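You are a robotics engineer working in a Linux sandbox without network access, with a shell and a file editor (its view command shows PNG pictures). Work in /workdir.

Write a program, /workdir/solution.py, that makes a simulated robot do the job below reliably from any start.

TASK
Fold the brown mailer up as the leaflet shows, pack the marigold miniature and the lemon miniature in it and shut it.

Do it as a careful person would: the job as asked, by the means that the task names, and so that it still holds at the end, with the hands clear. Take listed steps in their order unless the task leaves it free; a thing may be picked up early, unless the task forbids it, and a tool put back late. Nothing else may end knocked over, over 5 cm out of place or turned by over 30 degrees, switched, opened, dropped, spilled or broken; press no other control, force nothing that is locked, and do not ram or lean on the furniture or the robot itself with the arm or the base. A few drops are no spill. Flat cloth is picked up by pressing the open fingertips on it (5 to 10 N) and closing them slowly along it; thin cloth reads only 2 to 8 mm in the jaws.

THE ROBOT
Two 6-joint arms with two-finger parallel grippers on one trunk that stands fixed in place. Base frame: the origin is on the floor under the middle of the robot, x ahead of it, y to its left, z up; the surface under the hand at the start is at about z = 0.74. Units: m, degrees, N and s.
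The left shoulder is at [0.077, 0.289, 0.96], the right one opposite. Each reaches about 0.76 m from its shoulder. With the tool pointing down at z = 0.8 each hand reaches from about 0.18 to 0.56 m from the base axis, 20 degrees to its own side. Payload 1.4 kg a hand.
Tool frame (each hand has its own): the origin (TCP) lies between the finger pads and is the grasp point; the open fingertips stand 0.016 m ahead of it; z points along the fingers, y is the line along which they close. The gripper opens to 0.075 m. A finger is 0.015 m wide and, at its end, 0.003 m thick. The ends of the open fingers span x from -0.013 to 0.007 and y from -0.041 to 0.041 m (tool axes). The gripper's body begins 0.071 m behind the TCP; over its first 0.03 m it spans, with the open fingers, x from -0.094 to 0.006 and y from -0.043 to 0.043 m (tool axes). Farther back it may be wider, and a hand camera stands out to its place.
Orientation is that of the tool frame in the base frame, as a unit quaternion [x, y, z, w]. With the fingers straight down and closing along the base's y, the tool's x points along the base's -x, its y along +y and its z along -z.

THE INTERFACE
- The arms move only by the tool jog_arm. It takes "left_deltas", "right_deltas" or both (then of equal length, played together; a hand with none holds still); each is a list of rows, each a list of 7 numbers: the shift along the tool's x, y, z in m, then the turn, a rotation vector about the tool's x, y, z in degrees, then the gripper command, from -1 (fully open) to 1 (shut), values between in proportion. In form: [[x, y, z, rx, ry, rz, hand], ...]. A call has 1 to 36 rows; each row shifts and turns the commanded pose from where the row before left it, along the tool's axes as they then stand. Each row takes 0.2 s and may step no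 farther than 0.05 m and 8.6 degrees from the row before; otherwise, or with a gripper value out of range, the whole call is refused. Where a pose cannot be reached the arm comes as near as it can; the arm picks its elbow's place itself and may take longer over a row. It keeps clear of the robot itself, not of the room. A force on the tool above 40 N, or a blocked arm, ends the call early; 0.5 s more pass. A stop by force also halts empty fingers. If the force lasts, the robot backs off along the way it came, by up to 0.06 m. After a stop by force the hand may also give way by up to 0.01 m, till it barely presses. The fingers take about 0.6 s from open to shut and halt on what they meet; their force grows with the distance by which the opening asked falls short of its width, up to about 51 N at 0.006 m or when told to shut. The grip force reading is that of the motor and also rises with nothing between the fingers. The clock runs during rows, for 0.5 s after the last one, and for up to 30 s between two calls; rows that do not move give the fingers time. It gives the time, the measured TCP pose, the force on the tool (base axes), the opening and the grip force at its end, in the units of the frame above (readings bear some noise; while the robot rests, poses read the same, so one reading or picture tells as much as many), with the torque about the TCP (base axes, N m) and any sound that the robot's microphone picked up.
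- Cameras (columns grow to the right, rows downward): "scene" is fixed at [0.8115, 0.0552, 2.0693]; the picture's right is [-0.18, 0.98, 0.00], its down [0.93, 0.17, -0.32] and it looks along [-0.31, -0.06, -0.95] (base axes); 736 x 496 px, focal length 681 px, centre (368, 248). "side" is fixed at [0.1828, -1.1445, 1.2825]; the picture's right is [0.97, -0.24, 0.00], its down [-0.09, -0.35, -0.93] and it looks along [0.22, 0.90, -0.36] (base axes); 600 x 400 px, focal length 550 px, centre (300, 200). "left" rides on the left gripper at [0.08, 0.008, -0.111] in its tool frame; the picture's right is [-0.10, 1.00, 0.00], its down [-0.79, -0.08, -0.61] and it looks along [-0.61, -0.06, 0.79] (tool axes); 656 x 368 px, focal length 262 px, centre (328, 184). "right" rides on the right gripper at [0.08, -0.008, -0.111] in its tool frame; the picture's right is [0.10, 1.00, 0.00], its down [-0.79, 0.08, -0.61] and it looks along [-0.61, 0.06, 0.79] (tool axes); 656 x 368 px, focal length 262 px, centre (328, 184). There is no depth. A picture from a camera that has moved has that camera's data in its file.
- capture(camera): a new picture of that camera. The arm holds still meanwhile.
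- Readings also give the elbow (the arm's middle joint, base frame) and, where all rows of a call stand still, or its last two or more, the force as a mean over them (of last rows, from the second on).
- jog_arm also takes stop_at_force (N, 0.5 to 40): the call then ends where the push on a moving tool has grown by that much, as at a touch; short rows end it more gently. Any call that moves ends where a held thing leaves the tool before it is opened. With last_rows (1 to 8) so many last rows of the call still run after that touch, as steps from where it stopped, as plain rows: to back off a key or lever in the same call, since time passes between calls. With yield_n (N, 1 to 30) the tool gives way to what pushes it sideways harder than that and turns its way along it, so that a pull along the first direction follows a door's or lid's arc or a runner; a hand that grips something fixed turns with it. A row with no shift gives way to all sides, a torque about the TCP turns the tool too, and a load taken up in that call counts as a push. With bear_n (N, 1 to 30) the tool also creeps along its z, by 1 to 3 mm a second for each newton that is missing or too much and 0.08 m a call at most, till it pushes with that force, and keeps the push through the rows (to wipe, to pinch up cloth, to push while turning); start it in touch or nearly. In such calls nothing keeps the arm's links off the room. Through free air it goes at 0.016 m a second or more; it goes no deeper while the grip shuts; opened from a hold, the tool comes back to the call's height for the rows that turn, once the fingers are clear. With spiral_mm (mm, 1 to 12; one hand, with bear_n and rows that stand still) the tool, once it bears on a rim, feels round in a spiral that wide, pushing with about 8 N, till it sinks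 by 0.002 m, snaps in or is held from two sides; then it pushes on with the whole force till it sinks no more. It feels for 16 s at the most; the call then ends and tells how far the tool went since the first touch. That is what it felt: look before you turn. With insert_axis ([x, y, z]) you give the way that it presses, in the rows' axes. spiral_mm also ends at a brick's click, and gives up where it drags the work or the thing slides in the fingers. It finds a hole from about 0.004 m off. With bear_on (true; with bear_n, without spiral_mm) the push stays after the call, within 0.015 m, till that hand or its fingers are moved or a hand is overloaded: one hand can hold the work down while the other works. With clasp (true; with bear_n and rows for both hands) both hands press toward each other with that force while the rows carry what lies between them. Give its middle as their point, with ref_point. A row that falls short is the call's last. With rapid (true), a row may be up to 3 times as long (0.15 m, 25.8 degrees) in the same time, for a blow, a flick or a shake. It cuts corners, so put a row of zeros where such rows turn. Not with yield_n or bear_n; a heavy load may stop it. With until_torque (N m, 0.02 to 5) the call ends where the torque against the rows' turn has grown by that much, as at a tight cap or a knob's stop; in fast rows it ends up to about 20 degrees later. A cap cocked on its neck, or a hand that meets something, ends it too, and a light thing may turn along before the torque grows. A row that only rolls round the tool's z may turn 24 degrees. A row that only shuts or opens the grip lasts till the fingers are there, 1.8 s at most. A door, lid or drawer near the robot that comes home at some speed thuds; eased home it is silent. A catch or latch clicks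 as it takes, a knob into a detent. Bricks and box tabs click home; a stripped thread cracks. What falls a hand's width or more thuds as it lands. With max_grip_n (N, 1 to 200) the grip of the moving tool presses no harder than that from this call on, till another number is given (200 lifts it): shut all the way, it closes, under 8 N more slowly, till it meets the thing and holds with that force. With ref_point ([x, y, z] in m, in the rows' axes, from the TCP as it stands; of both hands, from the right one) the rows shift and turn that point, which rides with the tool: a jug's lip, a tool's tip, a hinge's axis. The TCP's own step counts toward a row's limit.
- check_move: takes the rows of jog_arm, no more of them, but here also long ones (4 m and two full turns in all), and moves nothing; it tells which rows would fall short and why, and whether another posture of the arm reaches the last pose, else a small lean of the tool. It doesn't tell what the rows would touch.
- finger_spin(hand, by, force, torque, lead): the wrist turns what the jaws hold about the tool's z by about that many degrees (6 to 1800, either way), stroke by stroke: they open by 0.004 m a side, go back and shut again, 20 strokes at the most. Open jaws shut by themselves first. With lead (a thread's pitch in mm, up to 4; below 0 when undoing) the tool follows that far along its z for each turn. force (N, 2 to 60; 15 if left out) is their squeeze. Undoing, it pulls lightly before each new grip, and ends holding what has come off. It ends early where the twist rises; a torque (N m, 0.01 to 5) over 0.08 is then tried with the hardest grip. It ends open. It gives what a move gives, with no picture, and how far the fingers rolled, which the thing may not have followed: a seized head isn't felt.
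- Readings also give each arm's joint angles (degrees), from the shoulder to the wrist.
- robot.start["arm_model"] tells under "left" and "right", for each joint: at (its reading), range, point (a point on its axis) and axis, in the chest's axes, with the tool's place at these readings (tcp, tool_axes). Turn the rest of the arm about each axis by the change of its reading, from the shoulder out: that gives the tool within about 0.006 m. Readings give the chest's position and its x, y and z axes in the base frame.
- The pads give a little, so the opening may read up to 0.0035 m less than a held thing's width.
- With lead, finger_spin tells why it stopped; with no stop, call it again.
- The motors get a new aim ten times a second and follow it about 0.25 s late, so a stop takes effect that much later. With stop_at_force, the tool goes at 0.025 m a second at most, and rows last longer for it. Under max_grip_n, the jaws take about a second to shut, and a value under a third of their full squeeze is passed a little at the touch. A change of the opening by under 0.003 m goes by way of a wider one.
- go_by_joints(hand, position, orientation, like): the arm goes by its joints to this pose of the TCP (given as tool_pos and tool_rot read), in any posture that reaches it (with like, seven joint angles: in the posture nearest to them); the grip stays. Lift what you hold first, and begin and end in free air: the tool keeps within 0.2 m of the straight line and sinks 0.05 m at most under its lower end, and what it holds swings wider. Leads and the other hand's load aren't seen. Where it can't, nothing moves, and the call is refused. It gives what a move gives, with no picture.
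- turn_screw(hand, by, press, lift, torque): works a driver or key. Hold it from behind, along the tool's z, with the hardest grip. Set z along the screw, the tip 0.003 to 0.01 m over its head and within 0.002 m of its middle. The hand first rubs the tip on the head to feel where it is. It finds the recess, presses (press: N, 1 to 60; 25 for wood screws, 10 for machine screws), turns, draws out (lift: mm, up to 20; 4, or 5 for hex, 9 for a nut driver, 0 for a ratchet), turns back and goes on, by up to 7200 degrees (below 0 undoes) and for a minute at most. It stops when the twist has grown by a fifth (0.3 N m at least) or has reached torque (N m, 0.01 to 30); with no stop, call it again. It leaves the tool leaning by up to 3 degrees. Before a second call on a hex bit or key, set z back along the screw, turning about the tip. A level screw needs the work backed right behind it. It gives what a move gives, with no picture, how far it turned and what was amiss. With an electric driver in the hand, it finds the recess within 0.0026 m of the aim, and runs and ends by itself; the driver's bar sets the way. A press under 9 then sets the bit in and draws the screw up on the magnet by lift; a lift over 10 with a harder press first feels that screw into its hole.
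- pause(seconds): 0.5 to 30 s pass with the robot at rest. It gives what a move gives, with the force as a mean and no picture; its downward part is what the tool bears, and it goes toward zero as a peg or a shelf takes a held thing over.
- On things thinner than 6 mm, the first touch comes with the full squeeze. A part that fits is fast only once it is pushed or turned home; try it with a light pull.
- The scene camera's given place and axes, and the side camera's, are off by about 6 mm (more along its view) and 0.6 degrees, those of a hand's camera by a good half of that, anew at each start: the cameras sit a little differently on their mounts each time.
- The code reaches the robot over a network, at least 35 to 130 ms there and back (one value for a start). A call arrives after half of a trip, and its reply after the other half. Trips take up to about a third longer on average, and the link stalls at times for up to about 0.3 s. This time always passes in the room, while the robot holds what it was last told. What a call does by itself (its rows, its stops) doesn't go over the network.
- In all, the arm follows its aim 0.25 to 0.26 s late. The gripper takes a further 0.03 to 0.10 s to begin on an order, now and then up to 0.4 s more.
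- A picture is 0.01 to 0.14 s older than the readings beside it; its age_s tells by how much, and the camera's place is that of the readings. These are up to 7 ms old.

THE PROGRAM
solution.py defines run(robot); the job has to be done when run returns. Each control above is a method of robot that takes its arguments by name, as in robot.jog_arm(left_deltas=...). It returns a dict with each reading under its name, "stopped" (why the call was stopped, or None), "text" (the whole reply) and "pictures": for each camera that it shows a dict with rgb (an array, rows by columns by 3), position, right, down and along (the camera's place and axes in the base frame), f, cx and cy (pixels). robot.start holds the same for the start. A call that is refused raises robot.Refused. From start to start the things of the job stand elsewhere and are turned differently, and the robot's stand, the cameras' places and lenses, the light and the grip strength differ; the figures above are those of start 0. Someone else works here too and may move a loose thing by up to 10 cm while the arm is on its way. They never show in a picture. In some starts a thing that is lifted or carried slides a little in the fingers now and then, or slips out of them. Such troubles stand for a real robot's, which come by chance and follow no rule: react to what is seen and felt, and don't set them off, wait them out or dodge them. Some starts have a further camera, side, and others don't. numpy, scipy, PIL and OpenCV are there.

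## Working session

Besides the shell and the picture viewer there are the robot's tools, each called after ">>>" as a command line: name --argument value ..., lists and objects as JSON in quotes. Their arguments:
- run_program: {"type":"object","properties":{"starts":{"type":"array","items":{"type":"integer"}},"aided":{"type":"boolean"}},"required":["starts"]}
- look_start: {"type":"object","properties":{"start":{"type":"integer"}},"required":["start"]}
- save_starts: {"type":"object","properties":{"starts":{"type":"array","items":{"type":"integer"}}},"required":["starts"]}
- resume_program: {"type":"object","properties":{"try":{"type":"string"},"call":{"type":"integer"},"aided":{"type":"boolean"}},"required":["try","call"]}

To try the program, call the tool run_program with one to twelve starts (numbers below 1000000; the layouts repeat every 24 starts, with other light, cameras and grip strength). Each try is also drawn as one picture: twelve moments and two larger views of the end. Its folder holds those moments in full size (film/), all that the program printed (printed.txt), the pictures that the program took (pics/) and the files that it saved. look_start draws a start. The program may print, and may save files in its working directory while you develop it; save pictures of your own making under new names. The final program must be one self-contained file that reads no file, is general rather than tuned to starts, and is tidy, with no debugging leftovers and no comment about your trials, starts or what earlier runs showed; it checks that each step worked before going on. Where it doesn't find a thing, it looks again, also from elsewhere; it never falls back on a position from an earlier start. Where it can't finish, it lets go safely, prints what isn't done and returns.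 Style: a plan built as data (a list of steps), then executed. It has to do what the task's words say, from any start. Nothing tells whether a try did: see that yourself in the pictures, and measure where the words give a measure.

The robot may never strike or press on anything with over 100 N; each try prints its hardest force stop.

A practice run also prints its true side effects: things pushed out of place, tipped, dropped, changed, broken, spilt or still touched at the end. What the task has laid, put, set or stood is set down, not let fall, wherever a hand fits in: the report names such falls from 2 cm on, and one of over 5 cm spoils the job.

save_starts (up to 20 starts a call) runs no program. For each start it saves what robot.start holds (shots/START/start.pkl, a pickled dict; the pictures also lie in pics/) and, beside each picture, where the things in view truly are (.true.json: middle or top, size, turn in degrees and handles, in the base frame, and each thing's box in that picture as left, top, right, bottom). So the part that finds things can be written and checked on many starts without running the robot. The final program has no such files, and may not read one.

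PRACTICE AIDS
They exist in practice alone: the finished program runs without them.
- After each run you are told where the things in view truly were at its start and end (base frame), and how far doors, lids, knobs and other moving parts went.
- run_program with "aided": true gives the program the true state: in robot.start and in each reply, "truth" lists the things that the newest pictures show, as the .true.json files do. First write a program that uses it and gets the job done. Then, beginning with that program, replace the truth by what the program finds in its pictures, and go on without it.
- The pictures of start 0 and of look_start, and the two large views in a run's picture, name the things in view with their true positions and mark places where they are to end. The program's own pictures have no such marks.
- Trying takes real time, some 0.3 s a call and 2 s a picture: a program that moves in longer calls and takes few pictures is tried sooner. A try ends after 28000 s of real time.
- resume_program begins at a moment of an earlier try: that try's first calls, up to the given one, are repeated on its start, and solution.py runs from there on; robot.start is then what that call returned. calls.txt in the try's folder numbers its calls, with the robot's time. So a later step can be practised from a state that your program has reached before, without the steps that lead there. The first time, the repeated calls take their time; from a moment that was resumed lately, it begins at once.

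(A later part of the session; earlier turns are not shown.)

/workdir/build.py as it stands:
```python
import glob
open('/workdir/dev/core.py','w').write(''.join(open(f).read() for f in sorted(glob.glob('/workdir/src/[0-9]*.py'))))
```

```bash
cd /workdir; cat src/3_see.py src/4_watch.py; cat dev/dbg.py; cat solution.py; cat o.sh s.sh z.py
```

```text
# ---------------------------------------------------------------- pictures

def block(xs, ys, zs):
    return np.array([(x, y, z) for x in xs for y in ys for z in zs], float) / 1000


FINGER = np.vstack([block((-7, 6), (0, 3), (16,)), block((-24, 6), (0, 8), (-10,)), block((-90, 6), (0, 22), (-71,))])
HAND_PARTS = (block((-94, 10), (-48, 48), (-68, -105)), block((-78, -10), (-34, 34), (-100, -200)))
CAMERA_PARTS = (block((72, 100), (-22, 22), (-105, -135)), block((-20, 80), (-10, 10), (-115, -130)))


class View:
    """A picture with its camera. Card tells from the grey table by warmth, the log of yellow over blue."""

    def __init__(self, picture):
        self.rgb = np.asarray(picture["rgb"])
        self.position = vec(*picture["position"])
        self.axes = Rotation.from_matrix(np.column_stack([picture[k] for k in ("right", "down", "along")])).as_matrix()
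        self.focal, self.middle = picture["f"], vec(picture["cx"], picture["cy"]) - 0.5
        self.smooth = cv2.GaussianBlur(self.rgb.astype(np.float32), (0, 0), 0.8) + 6
        self.warmth = np.log(self.smooth[..., :2].mean(2) / self.smooth[..., 2])
        self.hidden = np.zeros(self.warmth.shape, np.uint8)

    def depth(self, points):
        return (points - self.position) @ self.axes[:, 2]

    def pixels(self, points):
        local = (points - self.position) @ self.axes
        return local[..., :2] / np.maximum(local[..., 2:], 0.01) * self.focal + self.middle

    def on_plane(self, pixels, height):
        rays = np.concatenate([(pixels - self.middle) / self.focal, np.ones(pixels.shape[:-1] + (1,))], -1) @ self.axes.T
        return self.position + rays * (height - self.position[2]) / rays[..., 2:]

    @staticmethod
    def sample(image, pixels, outside=np.nan, order=1):
        return map_coordinates(image, [pixels[..., 1], pixels[..., 0]], order=order, cval=outside)

    def paint(self, image, points, value=1):
        if (self.depth(points) > 0.01).any():
            cv2.fillPoly(image, [np.round(self.pixels(points) * 8).astype(np.int32)], value, shift=3)

    def hide(self, solids, margin=7):
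        """Take no notice of what these convex solids may cover."""
        mask = np.zeros_like(self.hidden)
        for corners in solids:
            if (self.depth(corners) > 0.01).any():
                cv2.fillConvexPoly(mask, cv2.convexHull(np.clip(self.pixels(corners), -5000, 5000).astype(np.int32)), 1)
        self.hidden |= cv2.dilate(mask, np.ones((2 * margin + 1,) * 2, np.uint8))

    def silhouette(self, placings):
        """Per panel the flat rim points that lie on the mailer's silhouette, with its outward normals."""
        mask, found = np.zeros_like(self.hidden), {}
        for name, panel in PANELS.items():
            self.paint(mask, placed(placings[name], panel.outline))
        for name, rim in RIMS.items():
            points = placed(placings[name], rim[:, :2])
            pixels = self.pixels(points)
            along = self.pixels(placed(placings[name], rim[:, :2] + rim[:, 2:])) - pixels
            normals = along[:, ::-1] * [1, -1] / (np.linalg.norm(along, axis=1, keepdims=True) + 1e-9)
            normals[self.sample(mask, pixels + 3 * normals, 2, 0) == 1] *= -1
            inside, near, far = (self.sample(mask, pixels + t * normals, 2, 0) for t in (-3, 3, 5))
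            keep = (inside == 1) & (near + far == 0) & (self.sample(self.hidden, pixels, 1, 0) == 0) & (self.depth(points) > 0.03)
            if keep.any():
                found[name] = rim[keep, :2], normals[keep]
        return found

    def steps(self, pixels, normals, reach):
        """How far along each normal the card ends, and whether such an end was seen."""
        offsets = np.arange(-reach - 2, reach + 2.01, 0.5)
        line = pixels[:, None] + offsets[:, None] * normals[:, None]
        warmth, hidden = self.sample(self.warmth, line), self.sample(self.hidden, line, 1, 0)
        drop = np.nan_to_num(warmth[:, :-8] - warmth[:, 8:]) * (hidden[:, :-8] + hidden[:, 8:] == 0)
        offsets = offsets[4:-4]
        best = np.argmax(np.minimum(drop, 0.3) * (1 - 0.3 * (offsets / reach) ** 2) + 0.3 * drop, 1)
        peak = drop[np.arange(len(drop)), best]
        weights = np.maximum(drop - 0.6 * peak[:, None], 0) * (abs(offsets - offsets[best][:, None]) <= 2.5)
        return weights @ offsets / (weights.sum(1) + 1e-9), peak > 0.12


def solids_of(hand, own_view):
    """The arm as convex solids."""
    arm, half = hand.arm, hand.opening / 2000
    parts = [FINGER * vec(1, k, 1) + vec(0, k * half, 0) for k in (1, -1)] + list(HAND_PARTS[:1] if own_view else HAND_PARTS + CAMERA_PARTS)
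    solids = [part @ arm.axes.T + arm.position for part in parts]
    if not own_view:
        ball = np.vstack([block((-30, 30), (-30, 30), (-30, 30)), np.eye(3) * 0.05, np.eye(3) * -0.05])
        solids += [np.vstack([a + ball, b + ball]) for a, b in zip(arm.joints[1:4], arm.joints[2:5])]
    return solids


def robust_step(slopes, misses, seen, scale, values, spreads):
    """The change of the values that best closes the misses, and the information that these give."""
    prior, change = np.diag(1 / spreads ** 2), np.zeros(len(values))
    for _ in range(6):
        weighted = slopes.T * seen / (1 + ((misses - slopes @ change) / scale) ** 2)
        change = np.linalg.solve(weighted @ slopes + prior, weighted @ misses - prior @ values)
    return change, weighted @ slopes


def aim_camera(view, mailer, search, spreads):
    """Correct a view's camera till the mailer's outline fits. Gives the share of the outline that does,
    and the information on the camera's turn and place."""
    placings, position, axes = mailer.placings(), view.position, view.axes

    def move(values):
        view.axes, view.position = axes @ turn_by(values[:3]), position + values[3:]

    def outline():
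        found = view.silhouette(placings)
        if sum(len(normals) for _, normals in found.values()) < 40:
            raise Trouble("too little of the mailer is in view")
        return (np.vstack([placed(placings[name], points) for name, (points, _) in found.items()]),
                np.vstack([normals for _, normals in found.values()]))

    def contrast(values):
        move(values)
        pixels = view.pixels(points)
        drop = view.sample(view.warmth, pixels - 6 * normals) - view.sample(view.warmth, pixels + 6 * normals)
        return np.clip(np.nan_to_num(drop), -0.3, 0.3) @ (view.sample(view.hidden, pixels, 1, 0) == 0)

    points, normals = outline()
    swings = np.arange(-search, search + 0.1, 1.25)
    values = max((vec(a, b, c, 0, 0, 0) for a in swings for b in swings for c in swings[::3] / 2), key=contrast) if search else np.zeros(6)
    for reach in (14, 10, 7, 5, 4, 3, 3)[0 if search else 3:]:
        move(values)
        points, normals = outline()
        pixels, slopes = view.pixels(points), []
        misses, seen = view.steps(pixels, normals, reach)
        for nudge in np.diag(spreads / 100):
            move(values + nudge)
            slopes.append(((view.pixels(points) - pixels) * normals).sum(1) / nudge.sum())
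        change, information = robust_step(np.array(slopes).T, misses, seen, reach / 4, values, spreads)
        values = values + change
    move(values)
    return np.mean(seen & (abs(misses) < 1.5)), information


def find_blank(view):
    """The flat blank's place in a view, by sliding and turning its shape over the table seen from above."""
    cell, size = 0.004, 141
    xs, ys = np.arange(0.0, 0.95, cell), np.arange(-0.65, 0.65, cell)
    pixels = view.pixels(np.stack([*np.meshgrid(xs, ys, indexing="ij"), np.full((len(xs), len(ys)), TABLE)], -1))
    warmth = np.where(view.sample(view.hidden, pixels, 1, 0) == 0, view.sample(view.warmth, pixels), np.nan)
    table = np.nanpercentile(warmth[(xs > 0.36) & (xs < 0.62)][:, abs(ys) < 0.45], 25)
    cardness = np.nan_to_num(np.clip((warmth - table - 0.25) / 0.12, -1, 1)).astype(np.float32)
    found = []
    for yaw in range(-180, 180, 3):
        shape = np.zeros((size, size), np.uint8)
        for panel in PANELS.values():
            corners = np.array(panel.outline) @ yawed(yaw)[:2, :2].T / 1000 / cell + size // 2
            cv2.fillPoly(shape, [np.round(corners[:, ::-1] * 8).astype(np.int32)], 1, shift=3)
        band = 2.0 * shape - cv2.dilate(shape, np.ones((9, 9))) - 0.75 * cv2.erode(shape, np.ones((9, 9)))
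        scores = cv2.matchTemplate(cardness, band.astype(np.float32), cv2.TM_CCORR) / abs(band).sum()
        i, j = np.unravel_index(scores.argmax(), scores.shape)
        found.append((scores.max(), xs[i + size // 2], ys[j + size // 2], yaw))
    return max(found)


def fit_mailer(views, mailer, spreads, reaches=(9, 6, 4, 3, 3)):
    """Refine the named figures of the mailer on its outline. Gives the share of the outline that fits."""
    names, widths = list(spreads), vec(*spreads.values())
    prior = vec(*(mailer[name] for name in names))
    for reach in reaches:
        placings = mailer.placings()
        outlines = [(view, view.silhouette(placings)) for view in views]
        outlines = [(view, found, np.vstack([n for _, n in found.values()])) for view, found in outlines if found]
        if not outlines:
            return 0

        def project(placings):
            return [view.pixels(np.vstack([placed(placings[name], points) for name, (points, _) in found.items()]))
                    for view, found, _ in outlines]

        pixels = project(placings)
        normals = np.vstack([normals for _, _, normals in outlines])
        misses, seen = np.hstack([view.steps(x, n, reach) for (view, _, n), x in zip(outlines, pixels)])
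        slopes = [((np.vstack(project(Mailer({**mailer, name: mailer[name] + width / 100}).placings())) - np.vstack(pixels))
                   * normals).sum(1) * 100 / width for name, width in spreads.items()]
        values = vec(*(mailer[name] for name in names))
        change, _ = robust_step(np.array(slopes).T, misses, seen / 4, reach / 4, values - prior, widths)
        mailer.update(zip(names, values + change))
    return np.mean((seen > 0) & (abs(misses) < 1.5))


def camera_of(hand, joints, mounted, offsets, shift, mount):
    """Where a hand's camera truly is, given its nominal place and axes in the tool's frame."""
    arm = forward(hand.sign, joints + offsets)
    return arm.position + shift + arm.axes @ (mounted[0] + mount[:3]), arm.axes @ turn_by(mount[3:]) @ mounted[1]


def calibrate(hand, sightings):
    """Fit the arm's joint offsets, its shift and its camera's mount to where the camera was seen to be."""
    spreads = vec(1.5, 0.3, 0.3, 3.5, 2.5, 3, 0.02, 0.015, 0.005, 0.005, 0.003, 0.005, 0.35, 0.35, 0.35)

    def misses(values):
        result = [values]
        for joints, mounted, position, axes, weight in sightings:
            p, r = camera_of(hand, joints, mounted, *np.split(values * spreads, [6, 9]))
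            result.append(weight @ np.concatenate([turn_of(axes.T @ r), p - position]))
        return np.concatenate(result)

    start = np.concatenate([hand.offsets, hand.shift, hand.mount]) / spreads
    fit = least_squares(misses, start, loss="soft_l1", f_scale=2, max_nfev=12)
    hand.offsets, hand.shift, hand.mount = np.split(fit.x * spreads, [6, 9])



# ---------------------------------------------------------------- knowing where things are

SURVEY_FRAME = Mailer(dict(x=0.42, yaw=-90))
SURVEY = (At(110, -40, 90, (10, 10, 15)), At(150, -50, 130, (-20, 0, 15)), At(170, -30, 120, (-10, -50, 300)),
          At(70, -70, 90, (50, -10, 270)), At(90, 0, 80, (0, -10, 270)), At(150, -70, 90, (50, 10, 195)),
          At(60, -50, 120, (30, -40, 225)), At(0, -10, 100, (-20, -30, 240)), At(70, 0, 130, (50, 10, 180)))
REST = At(400, -120, 215, (0, 0, 270))


class Watcher:
    """The robot with its hands and cameras, and what it knows of the mailer."""

    def __init__(self, robot):
        self.link, self.mailer = Link(robot), Mailer()
        self.left, self.right = self.hands = [Hand(self.link, name, self.mailer) for name in ("left", "right")]
        self.fixed = {name: None for name in ("scene", "side") if name in robot.start["pictures"]}

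    def other(self, hand):
        return self.right if hand is self.left else self.left

    def together(self, moves, step=BRISK, **options):
        self.link.play({hand: hand.path(places, step) for hand, places in moves.items()}, **options)

    def rest(self):
        self.together({hand: [hand.pose_at(REST, SURVEY_FRAME)] for hand in self.hands}, step=FAST)

    def view(self, camera):
        view = View(self.link.call("capture", camera=camera)["pictures"][camera])
        if self.fixed.get(camera):
            view.position, view.axes = self.fixed[camera]
        for hand in self.hands:
            if hand.name == camera:
                position, axes = hand.reading
                view.mounted = axes.T @ (view.position - position), axes.T @ view.axes
                view.position, view.axes = camera_of(hand, hand.joints, view.mounted, hand.offsets, hand.shift, hand.mount)
            view.hide(solids_of(hand, hand.name == camera))
        return view

    def find_mailer(self):
        view = self.view("scene")
        self.mailer.update(zip(("x", "y", "yaw"), find_blank(view)[1:]))
        if fit_mailer([view], self.mailer, dict(x=0.02, y=0.02, yaw=5)) < 0.5:
            raise Trouble("found no flat mailer")
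        return view

    def survey(self, hand):
        """Calibrate an arm by looking at the flat blank in several postures."""
        sightings = []
        for place in SURVEY:
            hand.go(hand.pose_at(place, SURVEY_FRAME), step=FAST)
            view = self.view(hand.name)
            share, information = aim_camera(view, self.mailer, (14, 6, 6, 3)[min(len(sightings), 3)], vec(5, 5, 5, 0.02, 0.02, 0.02))
            if share > 0.55:
                noise = np.linalg.inv(information) + np.diag(vec(0.12, 0.12, 0.12, 0.0005, 0.0005, 0.0005) ** 2)
                sightings.append((hand.joints, view.mounted, view.position, view.axes, np.linalg.cholesky(np.linalg.inv(noise)).T / 1.5))
                calibrate(hand, sightings)
                hand.wanted = hand.pose
        hand.go(hand.pose_at(REST, SURVEY_FRAME), step=FAST)
        if len(sightings) < 6:
            raise Trouble(f"the {hand.name} camera made out too little of the mailer")

    def calibrate_all(self):
        self.rest()
        view = self.find_mailer()
        aim_camera(view, self.mailer, 0, vec(0.6, 0.6, 0.6, 0.006, 0.006, 0.012))
        self.fixed["scene"] = view.position, view.axes
        if "side" in self.fixed:
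            view = self.view("side")
            aim_camera(view, self.mailer, 2.5, vec(0.8, 0.8, 0.8, 0.02, 0.02, 0.008))
            self.fixed["side"] = view.position, view.axes
        for hand in self.hands:
            self.survey(hand)

    def look(self, **spreads):
        fit_mailer([self.view(camera) for camera in self.fixed], self.mailer, dict(x=0.01, y=0.01, yaw=4, **spreads))
"development harness: logs every call, lets the truth stand in for look(), resumes from a logged state"
import sys,os,pickle,inspect,copy,time
import numpy as np, core
from core import *
np.set_printoptions(precision=1,suppress=True,linewidth=200)
def P(*a):
    with open('out.txt','a') as f: print(*a,file=f)
SHORT={'front':'F','back':'B','lid':'L','tuck':'T'}
for s in('left','right'):
    for a,b in(('front ear','fe'),('back ear','be'),('wing','w'),('outer','o'),('top','t'),('inner','i')): SHORT[f'{s} {a}']=s[0]+b
LONG={v:k for k,v in SHORT.items()}
def key(n): return n[13:].replace('wall top','top').replace(' wall','').replace(' flap','').replace('lid wing','wing')
MID={k:(np.min(p.outline,0)+np.max(p.outline,0))/2 for k,p in PANELS.items()}
def chain(k): return [] if k=='base' else [k]+chain(PANELS[k].parent)
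def loadlog(d):
    o=[]
    with open('/workdir/runs/'+d+'/log.pkl','rb') as f:
        while True:
            try: o.append(pickle.load(f))
            except EOFError: return o
def variant(): return int(os.getcwd().split('start')[-1])//24
class Halt(Exception): pass
SKIP=('link','mailer','left','right','hands','robot')
class Dev:
    def __init__(s,robot,resume=None,truth=True,cams=None):
        s.job=j=JOB[0](robot) if not resume else JOB[0](type('R',(),dict(start={'pictures':{},**robot.start})))
        j.link.robot=s.robot=robot; s.fake=type(robot).__name__=='Fake'; s.n=0; s.true=Mailer(); s.gauge=(np.zeros(3),0.); s.things={}; s.shown={}; s.cams=cams; s.t0=time.time()
        if resume:
            e=[e for e in loadlog(resume[0]) if e['n']==resume[1]][-1]; s.n=e['n']; s.gauge=e['gauge']; s.true.update(e['true']); s.things=e['things']
            j.mailer.update(e['mailer']); j.link.readings={**e['readings'],**robot.start}; vars(j).update(e['job'])
            for h in j.hands: vars(h).update(e['hands'][h.name])
        s.absorb(robot.start); real=j.link.call; look=j.look
        def call(control,**kw):
            try: r=real(control,**kw)
            except Trouble as t: P('   REFUSED',str(t)[:300]); raise
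            s.n+=1; s.absorb(r); s.log(control,kw,r); s.dump(control,kw); return r
        j.link.call=call
        def cheat(*a,**kw):
            if truth=='only':
                s.job.view('scene') if not s.fake else None; r=1
            else: r=look(*a,**kw); s.compare()
            if truth: j.mailer.update(s.true)
            s.dump('look',{}); return r
        j.look=cheat
        cal=j.calibrate_all
        def calibrate_all():
            cal(); s.gauge=(np.zeros(3),0.); s.absorb(j.link.readings,s.first); t=s.true; d=wrap(j.mailer['yaw']-t['yaw']); s.gauge=(j.mailer.centre-yawed(d)@t.centre,d); s.absorb(j.link.readings,s.first)
            P('gauge',1000*(j.mailer.centre-vec(*s.first[0]['centre'])),round(d,1),*[f'\n {h.name} {h.offsets} {h.shift*1000} {h.mount[:3]*1000} {h.mount[3:]}' for h in j.hands]); s.dump('cal',{})
        j.calibrate_all=calibrate_all; s.first=[t for t in robot.start.get('truth',[]) if t['name']=='brown mailer']
    def dump(s,control,kw):
        j=s.job
        e=dict(n=s.n,control=control,camera=kw.get('camera'),gauge=s.gauge,true=dict(s.true),things=s.things,mailer=dict(j.mailer),readings={k:v for k,v in j.link.readings.items() if k not in('pictures','text','arm_model')},
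               job={k:v for k,v in vars(j).items() if k not in SKIP and not callable(v)},hands={h.name:{k:v for k,v in vars(h).items() if k not in SKIP} for h in j.hands},where=s.where())
        with open('log.pkl','ab') as f: pickle.dump(e,f)
    def g(s,p): return s.gauge[0]+yawed(s.gauge[1])@vec(*p)
    def absorb(s,r,truth=None):
        T=truth or r.get('truth') or []; m=s.true; parts={key(t['name']):t for t in T if 'now' in t}
        m.update({k:t['now'] for k,t in parts.items()})
        for t in T:
            if 'miniature' in t['name']: s.things={**s.things,t['name'].split()[0]:(*s.g(t['centre']),t['yaw']+s.gauge[1],t['tilt'])}
            if t['name']=='brown mailer':
                m['yaw']=wrap(t['yaw']+s.gauge[1]); c=s.g(t['centre']); s.tilt=t['tilt']; m['tilt']=0
                if t['tilt']>3:
                    # lying on the back wall: the yaw comes from the hinges
                    ax=[p['axis'] for k,p in parts.items() if k in('back','lid','tuck') and 'axis' in p]+[-vec(*p['axis']) for k,p in parts.items() if k=='front' and 'axis' in p]
                    if ax: m['yaw']=wrap(np.degrees(np.arctan2(ax[0][1],ax[0][0]))+s.gauge[1])
                    if abs(t['tilt']-m['back'])<12: m['tilt']=t['tilt']; c=c-m.axes@vec(0,0.0535*(1-cos_sin(t['tilt'])[0]),0)
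                m['x'],m['y']=c[:2]; s.z=c[2]
        miss=sorted({p for k in parts for p in chain(k) if p not in parts})
        if miss and getattr(s,'tilt',9)<3 and all('centre' in t for t in parts.values()):
            x0=vec(*[m[k] for k in miss])
            def res(x):
                pl=Mailer({**m,**dict(zip(miss,x))}).placings(); return np.r_[np.concatenate([1000*(placed(pl[k],MID[k])-s.g(t['centre'])) for k,t in parts.items()]),0.05*(x-x0)]
            m.update(zip(miss,least_squares(res,x0,max_nfev=6).x))
    def where(s):
        f=sys._getframe(); o=[]
        while f:
            if f.f_code.co_filename.endswith('core.py') and f.f_code.co_name not in('call','play','go','together','sweep','<genexpr>','<listcomp>','view','wait'): o.append(f'{f.f_code.co_name}')
            f=f.f_back
        return '<'.join(o[:2])
    def rel(s):
        m,t=s.job.mailer,s.true; d=1000*m.axes.T@(t.centre-m.centre); return d[0],d[1],wrap(t['yaw']-m['yaw'])
    def compare(s):
        m,t=s.job.mailer,s.true; P('   look err %.1f %.1f %.1f'%s.rel(),' '.join(f'{SHORT.get(k,k)}={t[k]:.0f}{m[k]-t[k]:+.0f}' for k in(*SHORT,'tilt') if abs(m[k]-t[k])>3))
    def state(s): return ' '.join(f'{SHORT[k]}={s.true[k]:.0f}' for k in SHORT if abs(s.true[k])>1.5)
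    def log(s,control,kw,r):
        j=s.job
        if r.get('stopped'): P('   STOP:',r['stopped'][:140])
        extra=[l for l in r['text'].split('\n') if l and not l.startswith(('stopped in','time','left_','right_','chest','truth','taken','stops so far')) and 'joints allow' not in l]
        if extra: P('   >>',str(extra)[:260])
        if control=='capture': return
        ch={k:s.true[k] for k in SHORT if abs(s.true[k]-s.shown.get(k,0))>2.5}; s.shown.update(ch)
        o=f"[{s.n} {r['time']:.0f}s] {s.where()}{' wait' if control=='pause' else ''}: "+' '.join(f'{SHORT[k]}={v:.0f}' for k,v in ch.items()); d=s.rel()
        if max(map(abs,d))>1.5 or getattr(s,'tilt',0): o+=' box(%.0f %.0f %.0f t%.0f)'%(*d,getattr(s,'tilt',0))
        for h in j.hands:
            if h.name+'_deltas' in kw: o+=' %s(%.0f %.0f %.1f) F(%.0f %.0f %.0f)'%(h.name[0],*h.tip,*j.mailer.axes.T@h.force*[-h.sign,1,1])+(' o%.1f'%h.opening if h.opening>0.5 else '')
        if s.fake: o+='  '+s.robot.report(); s.robot.shot(f'{s.n} {s.where()[:20]}')
        P(o)
    def mark(s,tag=''): P(f"== [{s.n}] {tag} ({s.true['x']:.3f} {s.true['y']:.3f} {s.true['yaw']:.0f}) {s.state()}  real {time.time()-s.t0:.0f}s")
    def do(s,*steps):
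        for st in steps:
            n,*a=st.split(':'); getattr(s.job,n)(*[getattr(s.job,x) if x in('left','right') else eval(x) if x[-1].isdigit() else x for x in a]); s.mark(st)
    def need(s,**k):
        if any(s.true[LONG[n]]<v for n,v in k.items()): P('NOT MET',k); raise Halt
JOB=[getattr(core,'Job',None) or core.Folder]
def guard(f):
    def run(robot):
        try: f(robot)
        except Halt: P('HALT')
        except Trouble as e: P('TROUBLE',str(e)[:200])
    return run
import sys; sys.path.insert(0,'/workdir/dev')
from dbg import *
@guard
def run(robot):
    d=Dev(robot,('058_start4',180),truth='only')
    d.do('raise_side:left','roll_side:left','look')
#!/bin/bash
# o.sh [pattern to drop] [width] [lines] [run]
n=${4:-$(ls /workdir/runs | tail -1 | cut -c1-3)}
for d in /workdir/runs/${n}_*; do echo "#### $(basename $d)"; grep -v -E "${1:-zzzz}" $d/out.txt | cut -c1-${2:-150} | tail -${3:-70}; done
#!/bin/bash
n=${1:-$(ls /workdir/runs | tail -1 | cut -c1-3)}
date +%T; for d in /workdir/runs/${n}_*; do echo "### $(basename $d)"; grep -E "${2:-^==|STOP|>>|TROUBLE|NOT MET|REFUSED|gauge|^ left|^ right}" $d/out.txt | cut -c1-170; done
"z.py cam x0 y0 x1 y1 scale cols [last n]: crops of the last run's pictures"
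import sys,cv2,glob,numpy as np
cam=sys.argv[1]; x0,y0,x1,y1=map(int,sys.argv[2:6]); k=float(sys.argv[6]); cols=int(sys.argv[7]); d=sys.argv[9] if len(sys.argv)>9 else sorted(glob.glob('runs/*'))[-1]
f=sorted(glob.glob(d+f'/pics/*{cam}.png'))[-int(sys.argv[8]):]
T=[]
for x in f:
    i=cv2.resize(cv2.imread(x)[y0:y1,x0:x1],None,fx=k,fy=k,interpolation=cv2.INTER_CUBIC if k>1 else cv2.INTER_AREA); i=(255*(i/255)**0.7).astype('u1'); cv2.putText(i,x.split('/')[-1][:3],(3,12),0,0.45,(0,255,255)); T.append(i)
T+=[T[0]*0]*(-len(T)%cols); cv2.imwrite('v/a.jpg',np.vstack([np.hstack(T[i:i+cols]) for i in range(0,len(T),cols)]))
```

```bash
cd /workdir; cat dev/sim.py; cat off/t.py; ls runs | tail -20
```

```text
"offline stand-in for the robot: own arm + box model, for designing motions"
import numpy as np, mujoco, cv2, copy
from lib import *
def mir(P): return [(-u,v) for u,v in P]
def flip(P): return [(u,-v) for u,v in P]
def rect(u,v0,v1): return [(-u,v0),(u,v0),(u,v1),(-u,v1)]
EAR=[(88.3,55.5),(135,55.5),(138,59),(138,89.5),(112,104.5),(88.3,106.3)]
WING=[(82.4,109.5),(95,113),(106,121),(116,133),(123,144),(129,156),(129,192),(82.4,208.5)]
TUCK=[(-78.5,212.1),(78.5,212.1),(78.5,242),(73,255),(60,261),(-60,261),(-73,255),(-78.5,242)]
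PAN={'base':(None,None,None,[(-90,-53),(90,-53),(90,53),(-90,53)],0),
 'F':('base',(0,-53.5),(-1,0),rect(88.3,-106.7,-53.5),176),'B':('base',(0,53.5),(1,0),rect(88.3,53.5,107.6),176),
 'L':('B',(0,107.6),(1,0),rect(82.4,107.6,212.1),165),'T':('L',(0,212.1),(1,0),TUCK,157)}
for s,k in((1,'r'),(-1,'l')):
    m=(lambda P:P) if s>0 else mir
    PAN[k+'fe']=('F',(s*88.3,0),(0,-s),m(flip(EAR)),51); PAN[k+'be']=('B',(s*88.3,0),(0,-s),m(EAR),51); PAN[k+'w']=('L',(s*82.4,0),(0,-s),m(WING),100)
    PAN[k+'o']=('base',(s*90.8,0),(0,-s),m([(90.8,-54.3),(144.9,-54.3),(144.9,54.3),(90.8,54.3)]),107)
    PAN[k+'t']=(k+'o',(s*144.9,0),(0,-s),m([(144.9,-52),(149.5,-51.3),(149.5,51.3),(144.9,52)]),104)
    PAN[k+'i']=(k+'t',(s*149.5,0),(0,-s),m([(149.5,-51),(202.3,-48.5),(202.3,48.5),(149.5,51)]),102)
TH=1.5; STICKY=('T','ri','li','F')
FING=[(x,y,z) for z,x0,t in((16,-7,3),(-10,-24,7),(-71,-90,20)) for x in(x0,6) for y in(0,t)]
f=lambda P:' '.join('%.5f'%(x/1000) for p in P for x in p)
def xml(c,yaw,mu,minis):
    assets=''
    def body(n):
        nonlocal assets
        par,pv,ax,poly,ln=PAN[n]; assets+=f'<mesh name="{n}" vertex="{f([(u,v,z) for u,v in poly for z in(-TH/2,TH/2)])}"/>'
        j='<freejoint/>' if par is None else f'<joint name="{n}" pos="{f([(*pv,0)])}" axis="{ax[0]} {ax[1]} 0" range="-90 178" limited="true" armature="4e-6" damping="{ln*(4e-5 if n=="B" else 1.5e-5)}" frictionloss="{ln*17e-5}" solimpfriction="0.995 0.999 0.001" solreffriction="0.003 1"/>'
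        at=f'pos="{c[0]} {c[1]} {0.74+TH/2000}" euler="0 0 {yaw}"' if par is None else ''
        return f'<body name="{n}" {at}>{j}<geom name="{n}" type="mesh" mesh="{n}" density="330" friction="{1.6 if n in STICKY else mu}"/>'+''.join(body(k) for k in PAN if PAN[k][0]==n)+'</body>'
    box=body('base'); arms=''; act=''
    for s in(1,-1): assets+=f'<mesh name="fing{s}" vertex="{f([(x,s*y,z) for x,y,z in FING])}"/>'
    for h in HANDS:
        s=SG[h]; ct='contype="2" conaffinity="1"'; G='gravcomp="1"'; I=lambda m:f'<inertial pos="0 0 0.05" mass="{m}" diaginertia="0.002 0.002 0.002"/>'
        J=lambda i,ax,fr:f'<joint name="{h}{i}" axis="{ax}" frictionloss="{fr}" armature="0.03"/>'
        fing=''.join(f'<body {G}><joint name="{h}f{k}" type="slide" axis="0 {k} 0" armature="0.3" damping="30"/><geom name="{h[0]}.fing{k}" type="mesh" mesh="fing{k}" mass="0.03" friction="0.7" {ct}/></body>' for k in(1,-1))
        arms+=f'''<body pos="0.06 {s*0.3} 0.96" {G}>{J(0,f"0 0 {-s}",0.35)}{I(0.2)}<body pos="0.02 0 0" {G}>{J(1,"0 1 0",1.2)}{I(0.8)}<geom name="{h[0]}.upper" type="capsule" fromto="0 0 0 0 0 0.264" size="0.035" {ct}/>
<body pos="0 0 0.264" {G}>{J(2,"0 1 0",0.5)}{I(0.6)}<geom name="{h[0]}.fore" type="capsule" fromto="-0.06 0 0 -0.06 0 0.245" size="0.033" {ct}/>
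<body pos="-0.06 0 0.245" {G}>{J(3,"0 1 0",0.14)}{I(0.3)}<geom name="{h[0]}.j4" type="capsule" fromto="0 0 0 0 0 0.07" size="0.033" {ct}/><geom name="{h[0]}.j5" type="capsule" fromto="0 0 0.0733 -0.055 0 0.0733" size="0.03" {ct}/>
<body pos="0 0 0.0733" {G}>{J(4,f"{-s} 0 0",0.16)}{I(0.2)}<body {G}>{J(5,f"0 0 {-s}",0.17)}{I(0.3)}<body name="{h}" pos="0.044 0 0.167" {G}><body name="{h}true" {G}>{I(0.01)}
<geom name="{h[0]}.slab" type="box" pos="-0.044 0 -0.086" size="0.05 0.043 0.015" {ct}/><geom name="{h[0]}.motor" type="cylinder" pos="-0.044 0 -0.14" size="0.032 0.04" {ct}/>
<geom name="{h[0]}.cam" type="box" pos="0.086 {s*0.008} -0.119" size="0.012 0.012 0.012" {ct}/><geom name="{h[0]}.stalk" type="capsule" fromto="-0.02 0 -0.125 0.08 {s*0.008} -0.122" size="0.004" {ct}/>{fing}</body></body></body></body></body></body></body></body>'''
        act+=''.join(f'<position joint="{h}{i}" kp="{kp}" kv="{kv}"/>' for i,(kp,kv) in enumerate(((250,8),(400,14),(250,12),(13,1.2),(15,1),(15,1))))
        act+=''.join(f'<position name="{h}f{k}" joint="{h}f{k}" kp="17000" forcerange="-51 51"/>' for k in(1,-1))
    ms=''.join(f'<body name="m{i}" pos="{p[0]} {p[1]} 0.748" euler="0 0 {p[2]}"><freejoint/><geom name="m{i}" type="box" size="0.026 0.037 0.008" mass="0.03" friction="0.6"/></body>' for i,p in enumerate(minis))
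    eq=''.join(f'<joint name="lock{k}" joint1="{k}" polycoef="1.5708 0 0 0 0" active="false"/>' for k in('ro','rt','ri','lo','lt','li'))
    return f'''<mujoco><option timestep="0.001" integrator="implicitfast" cone="elliptic" impratio="20" noslip_iterations="2"/><default><geom solref="0.003 1" solimp="0.97 0.995 0.0005"/></default><asset>{assets}</asset>
<worldbody><geom name="table" type="plane" size="2 2 1" pos="0 0 0.74" friction="0.7" conaffinity="3"/>{box}{ms}{arms}</worldbody><actuator>{act}</actuator><equality>{eq}</equality></mujoco>'''
NAME={v:k for k,v in PARTS.items()}
class Fake:
    class Refused(Exception): pass
    def __init__(s,c=(0.41,0.0),yaw=-90,seed=None,ang=None,err=1.0,minis=()):
        rng=np.random.default_rng(seed); s.rng=rng; e=0 if seed is None else err
        s.m=m=mujoco.MjModel.from_xml_string(xml(c,yaw,0.5+e*rng.uniform(-.1,.15),minis)); s.d=d=mujoco.MjData(m)
        s.K=[k for k in PAN if k!='base']; s.qa=A([m.joint(k).qposadr[0] for k in s.K]); s.ji=A([m.joint(k).id for k in s.K]); s.ln=A([PAN[k][4] for k in s.K])/1000
        s.mx=np.zeros(len(s.K)); s.th0=np.zeros(len(s.K)); s.ratio=0.53*(1+e*rng.uniform(-.05,.05)); s.cmd={}; s.g={}; s.touch={}; s.gap=(9,''); s.snaps=[]; s.marg=(999,)
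        for k,a in (ang or {}).items():
            i=s.K.index(k); s.mx[i]=a/s.ratio/1.2+10 if a>0 else 0; s.th0[i]=a-min(9,a/6); d.qpos[s.qa[i]]=np.radians(a)
        s.aq={h:A([m.joint(h+str(i)).qposadr[0] for i in range(6)]) for h in HANDS}; s.av={h:A([m.joint(h+str(i)).dofadr[0] for i in range(6)]) for h in HANDS}
        for n,h in enumerate(HANDS):
            s.cmd[h]=(A([0.3,SG[h]*0.35,0.97]),D); s.g[h]=1; q=s.q(h,*s.cmd[h]); d.qpos[s.aq[h]]=q; d.ctrl[8*n:8*n+6]=q
            m.body(h+'true').pos[:]=e*rng.normal(size=3)*[0.002,0.002,0.001]; m.body(h+'true').quat[:]=np.roll(Rot.from_rotvec(e*rng.normal(size=3)*0.04).as_quat(),1)
        s.aim=d.ctrl.copy(); s.run(0.3); s.start=s.reply()
    def q(s,h,p,R):
        q,mg=ik(h,p,R); s.marg=min(s.marg,(round(float(mg)),h[0],*[int(x) for x in q])); q=np.clip(q,LIM[:,0],LIM[:,1]); q[4]-=90; return np.radians(q)
    def crease(s):
        a=np.degrees(s.d.qpos[s.qa]); s.mx=np.maximum(s.mx,abs(a)); mx=np.maximum(s.mx,10); w=mx-s.ratio*(mx-10); k=0.62*s.ln*(1+0.003*mx)/w; band=0.17*s.ln/k
        for sg in(1,-1):
            x=sg*a; p=sg*s.th0; full=lambda r:np.minimum(np.maximum(r*(x-10)-band,0),x-w) if r==s.ratio else np.where(x>10,r*(x-10)-band,-999)
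            p=np.maximum(p,np.minimum(x-w-band*(x>10)*0,np.maximum(s.ratio*(x-10)-band,0))); p+=np.maximum(0,full(s.ratio*1.2)-p)*0.005/2.2; s.th0=sg*p
        s.m.jnt_stiffness[s.ji]=np.degrees(k); s.m.qpos_spring[s.qa]=np.radians(s.th0)
        A_=dict(zip(s.K,a))
        for n,k in enumerate('rl'):
            if abs(A_[k+'o']-90)<7 and abs(A_[k+'o']+A_[k+'t']+A_[k+'i']-270)<4 and A_[k+'t']>55: s.d.eq_active[3*n:3*n+3]=1
    def run(s,T):
        m,d=s.m,s.d
        for i in range(int(round(T/0.005))):
            k=np.tile([0.035]*6+[0.03]*2,2); d.ctrl[:]+=(s.aim-d.ctrl)*k; s.crease(); mujoco.mj_step(m,d,5)
            if i%10==0:
                for j,c in enumerate(d.contact):
                    a,b=m.geom(c.geom1).name,m.geom(c.geom2).name
                    if '.' in a or '.' in b:
                        F=np.zeros(6); mujoco.mj_contactForce(m,d,j,F); key=':'.join(sorted((a,b),key=lambda x:'.' not in x)).replace('fing1','f').replace('fing-1','f'); s.touch[key]=max(s.touch.get(key,0),F[0])
    def hands_gap(s):
        G={h:[i for i in range(s.m.ngeom) if s.m.geom(i).name.startswith(h+'.')] for h in 'lr'}
        return min((round(1000*(mujoco.mj_geomDistance(s.m,s.d,a,b,0.12,None) or 0.12)),s.m.geom(a).name+'/'+s.m.geom(b).name) for a in G['l'] for b in G['r'])
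    def jog_arm(s,left_deltas=None,right_deltas=None,max_grip_n=None,**kw):
        rows={h:r for h,r in(('left',left_deltas),('right',right_deltas)) if r}
        assert all(np.linalg.norm(x[:3])<=.05 and np.linalg.norm(x[3:6])<=8.6 and abs(x[6])<=1 for r in rows.values() for x in r)
        for h in rows:
            if max_grip_n:
                for k in(1,-1): s.m.actuator(f'{h}f{k}').forcerange[0]=-min(51,max_grip_n)
        for i in range(len(next(iter(rows.values())))):
            for half in(0,1):
                for h,r in rows.items():
                    p,R=s.cmd[h]; x=A(r[i]); n=8*HANDS.index(h); t=0.5+half/2
                    c=(p+R@x[:3]*t,R@Rot.from_rotvec(np.radians(x[3:6])*t).as_matrix()); s.aim[n:n+6]=s.q(h,*c); s.aim[n+6:n+8]=0.0375*(1-x[6])/2-(0.003 if x[6]>=1 else 0)*(s.opening(h)>0.0005)
                    if half: s.cmd[h]=c
                s.run(0.1)
            g=s.hands_gap(); s.gap=min(s.gap,g) if s.gap[1] else g
        s.run(0.5); return s.reply()
    def opening(s,h): return float(sum(s.d.joint(f'{h}f{k}').qpos[0] for k in(1,-1)))
    def pause(s,seconds): s.run(seconds); return s.reply()
    def capture(s,camera): r=s.reply(); r['pictures']={camera:None}; return r
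    def reply(s):
        m,d=s.m,s.d; r={'time':d.time,'stopped':None,'text':'','pictures':{}}
        for n,h in enumerate(HANDS):
            b=d.body(h); r[h+'_tool_pos']=b.xpos.copy(); r[h+'_tool_rot']=np.roll(b.xquat,-1); r[h+'_opening']=max(0,s.opening(h)); r[h+'_grasp_force']=abs(d.actuator_force[8*n+6])
            Jp,Jr=np.zeros((3,m.nv)),np.zeros((3,m.nv)); mujoco.mj_jacBody(m,d,Jp,Jr,b.id); J=np.vstack([Jp,Jr])[:,s.av[h]]
            r[h+'_ft_force']=-np.linalg.lstsq(J.T,d.actuator_force[8*n:8*n+6],rcond=1e-3)[0][:3].round(1)
        b=d.body('base'); R=b.xmat.reshape(3,3)
        r['truth']=[{'name':'brown mailer','centre':[round(float(x),4) for x in b.xpos],'yaw':round(float(np.degrees(np.arctan2(R[1,0],R[0,0]))),1),'tilt':round(float(np.degrees(np.arccos(min(1,R[2,2]))))),'R':R.copy()}]
        r['truth']+=[{'name':'brown mailer '+NAME[k],'now':round(float(np.degrees(d.qpos[q])),1)} for k,q in zip(s.K,s.qa)]
        return r
    def report(s):
        o=' '.join(f'{k}={v:.0f}' for k,v in s.touch.items())+f' | gap{s.gap[0]}{" "+s.gap[1] if s.gap[0]<25 else ""} lim{s.marg[:2] if s.marg[0]>15 else s.marg}'; s.touch={}; s.gap=(9,''); s.marg=(999,); return o
    def shapes(s):
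        from scipy.spatial import ConvexHull
        m,d=s.m,s.d; out=[]
        for i in range(m.ngeom):
            g=m.geom(i); t=g.type[0]; z=g.size
            if t==0 or g.name[2:] in('upper',): continue
            if t==7: k=g.dataid[0]; V=m.mesh_vert[m.mesh_vertadr[k]:m.mesh_vertadr[k]+m.mesh_vertnum[k]]
            elif t==6: V=A([[a,b,c] for a in(-1,1) for b in(-1,1) for c in(-1,1)])*z
            else: V=A([[z[0]*np.cos(a),z[0]*np.sin(a),c*z[1]] for a in np.arange(10)*0.628 for c in(-1,1)])
            V=V@d.geom_xmat[i].reshape(3,3).T+d.geom_xpos[i]; H=ConvexHull(V)
            out.append((V,H.simplices,H.equations[:,:3],(150,90,80) if g.name[:2]=='l.' else (80,130,80) if g.name[:2]=='r.' else (200,200,255) if g.name[0]=='m' else (110,170,220)))
        return out
    def shot(s,tag=''): s.snaps.append((tag,s.shapes(),s.d.body('base').xpos.copy()))
    def sheet(s,path='/workdir/v/a.jpg',views=((-25,35),),cols=4,size=360,span=0.46,only=None):
        T=[]
        for tag,sh,c in (s.snaps if only is None else [s.snaps[i] for i in only]):
            for az,el in views:
                a,e=np.radians([az,el]); al=A([np.cos(a)*np.cos(e),-np.sin(a)*np.cos(e),-np.sin(e)]); rt=unit(np.cross(al,[0,0,1])); dn=np.cross(al,rt)
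                im=np.full((size,size,3),235,'u1'); Z=np.full((size,size),9.0)
                for V,S,N,col in sh:
                    Q=(V-c-[0.02,0,0.06])@np.c_[rt,dn,al]; px=Q[:,:2]*size/span+size/2
                    for tri,n in zip(S,N):
                        if n@al>-1e-3: continue
                        x0,y0=np.clip(px[tri].min(0).astype(int),0,size); x1,y1=np.clip(px[tri].max(0).astype(int)+2,0,size)
                        if x1<=x0 or y1<=y0: continue
                        mk=np.zeros((y1-y0,x1-x0),'u1'); cv2.fillConvexPoly(mk,((px[tri]-[x0,y0])*16).astype('i4'),1,shift=4)
                        try: w=np.linalg.solve(np.c_[px[tri],np.ones(3)],Q[tri,2])
                        except Exception: continue
                        zz=np.clip(w[0]*np.arange(x0,x1)[None]+w[1]*np.arange(y0,y1)[:,None]+w[2],Q[tri,2].min(),Q[tri,2].max()); k=(mk>0)&(zz<Z[y0:y1,x0:x1])
                        Z[y0:y1,x0:x1][k]=zz[k]; im[y0:y1,x0:x1][k]=np.clip(A(col)*(0.75+0.35*(n@unit([-0.5,-0.3,0.8]))),0,255)
                im[np.abs(cv2.Laplacian(np.minimum(Z,1),cv2.CV_64F))>0.004]=40; cv2.putText(im,tag,(4,14),0,0.45,(0,0,200),1); T.append(im)
        T+=[T[0]*0]*(-len(T)%cols); cv2.imwrite(path,np.vstack([np.hstack(T[i:i+cols]) for i in range(0,len(T),cols)]))
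import sys,os; sys.path.insert(0,'/workdir/dev'); os.chdir('/workdir/off'); os.system('python /workdir/build.py')
from sim import Fake
import dbg,core,numpy as np; dbg.P=print; dbg.Dev.dump=lambda *a:None
core.SAG[:]=0; core.PLAY[:]=0
a=dict(yaw=-90,x=0.41,y=0,seed=None,ang=None,only=None,views=((-25,35),),cols=4,size=330,span=0.46,err=0.3,minis=())
for s in sys.argv[2:]: k,v=s.split('=',1); a[k]=eval(v)
r=Fake(c=(a['x'],a['y']),yaw=a['yaw'],seed=a['seed'],ang=a['ang'],err=a['err'],minis=a['minis']); d=dbg.Dev(r,truth='only'); d.job.look()
for h in d.job.hands: h.gap=0; h.start_afresh()
try: d.do(*sys.argv[1].split(','))
except core.Trouble as e: print('TROUBLE',e,d.where()); import traceback; print([f'{f.name}:{f.lineno}' for f in traceback.extract_tb(e.__traceback__)])
if a['only']!=0: r.sheet(views=a['views'],only=a['only'],cols=a['cols'],size=a['size'],span=a['span'])
049_start4
050_start4
050_start5
051_start4
052_start1
052_start19
052_start28
052_start4
053_start4
054_start4
055_start0
055_start12
055_start2
055_start4
056_start0
056_start12
056_start4
057_start4
058_start4
059_start4
```

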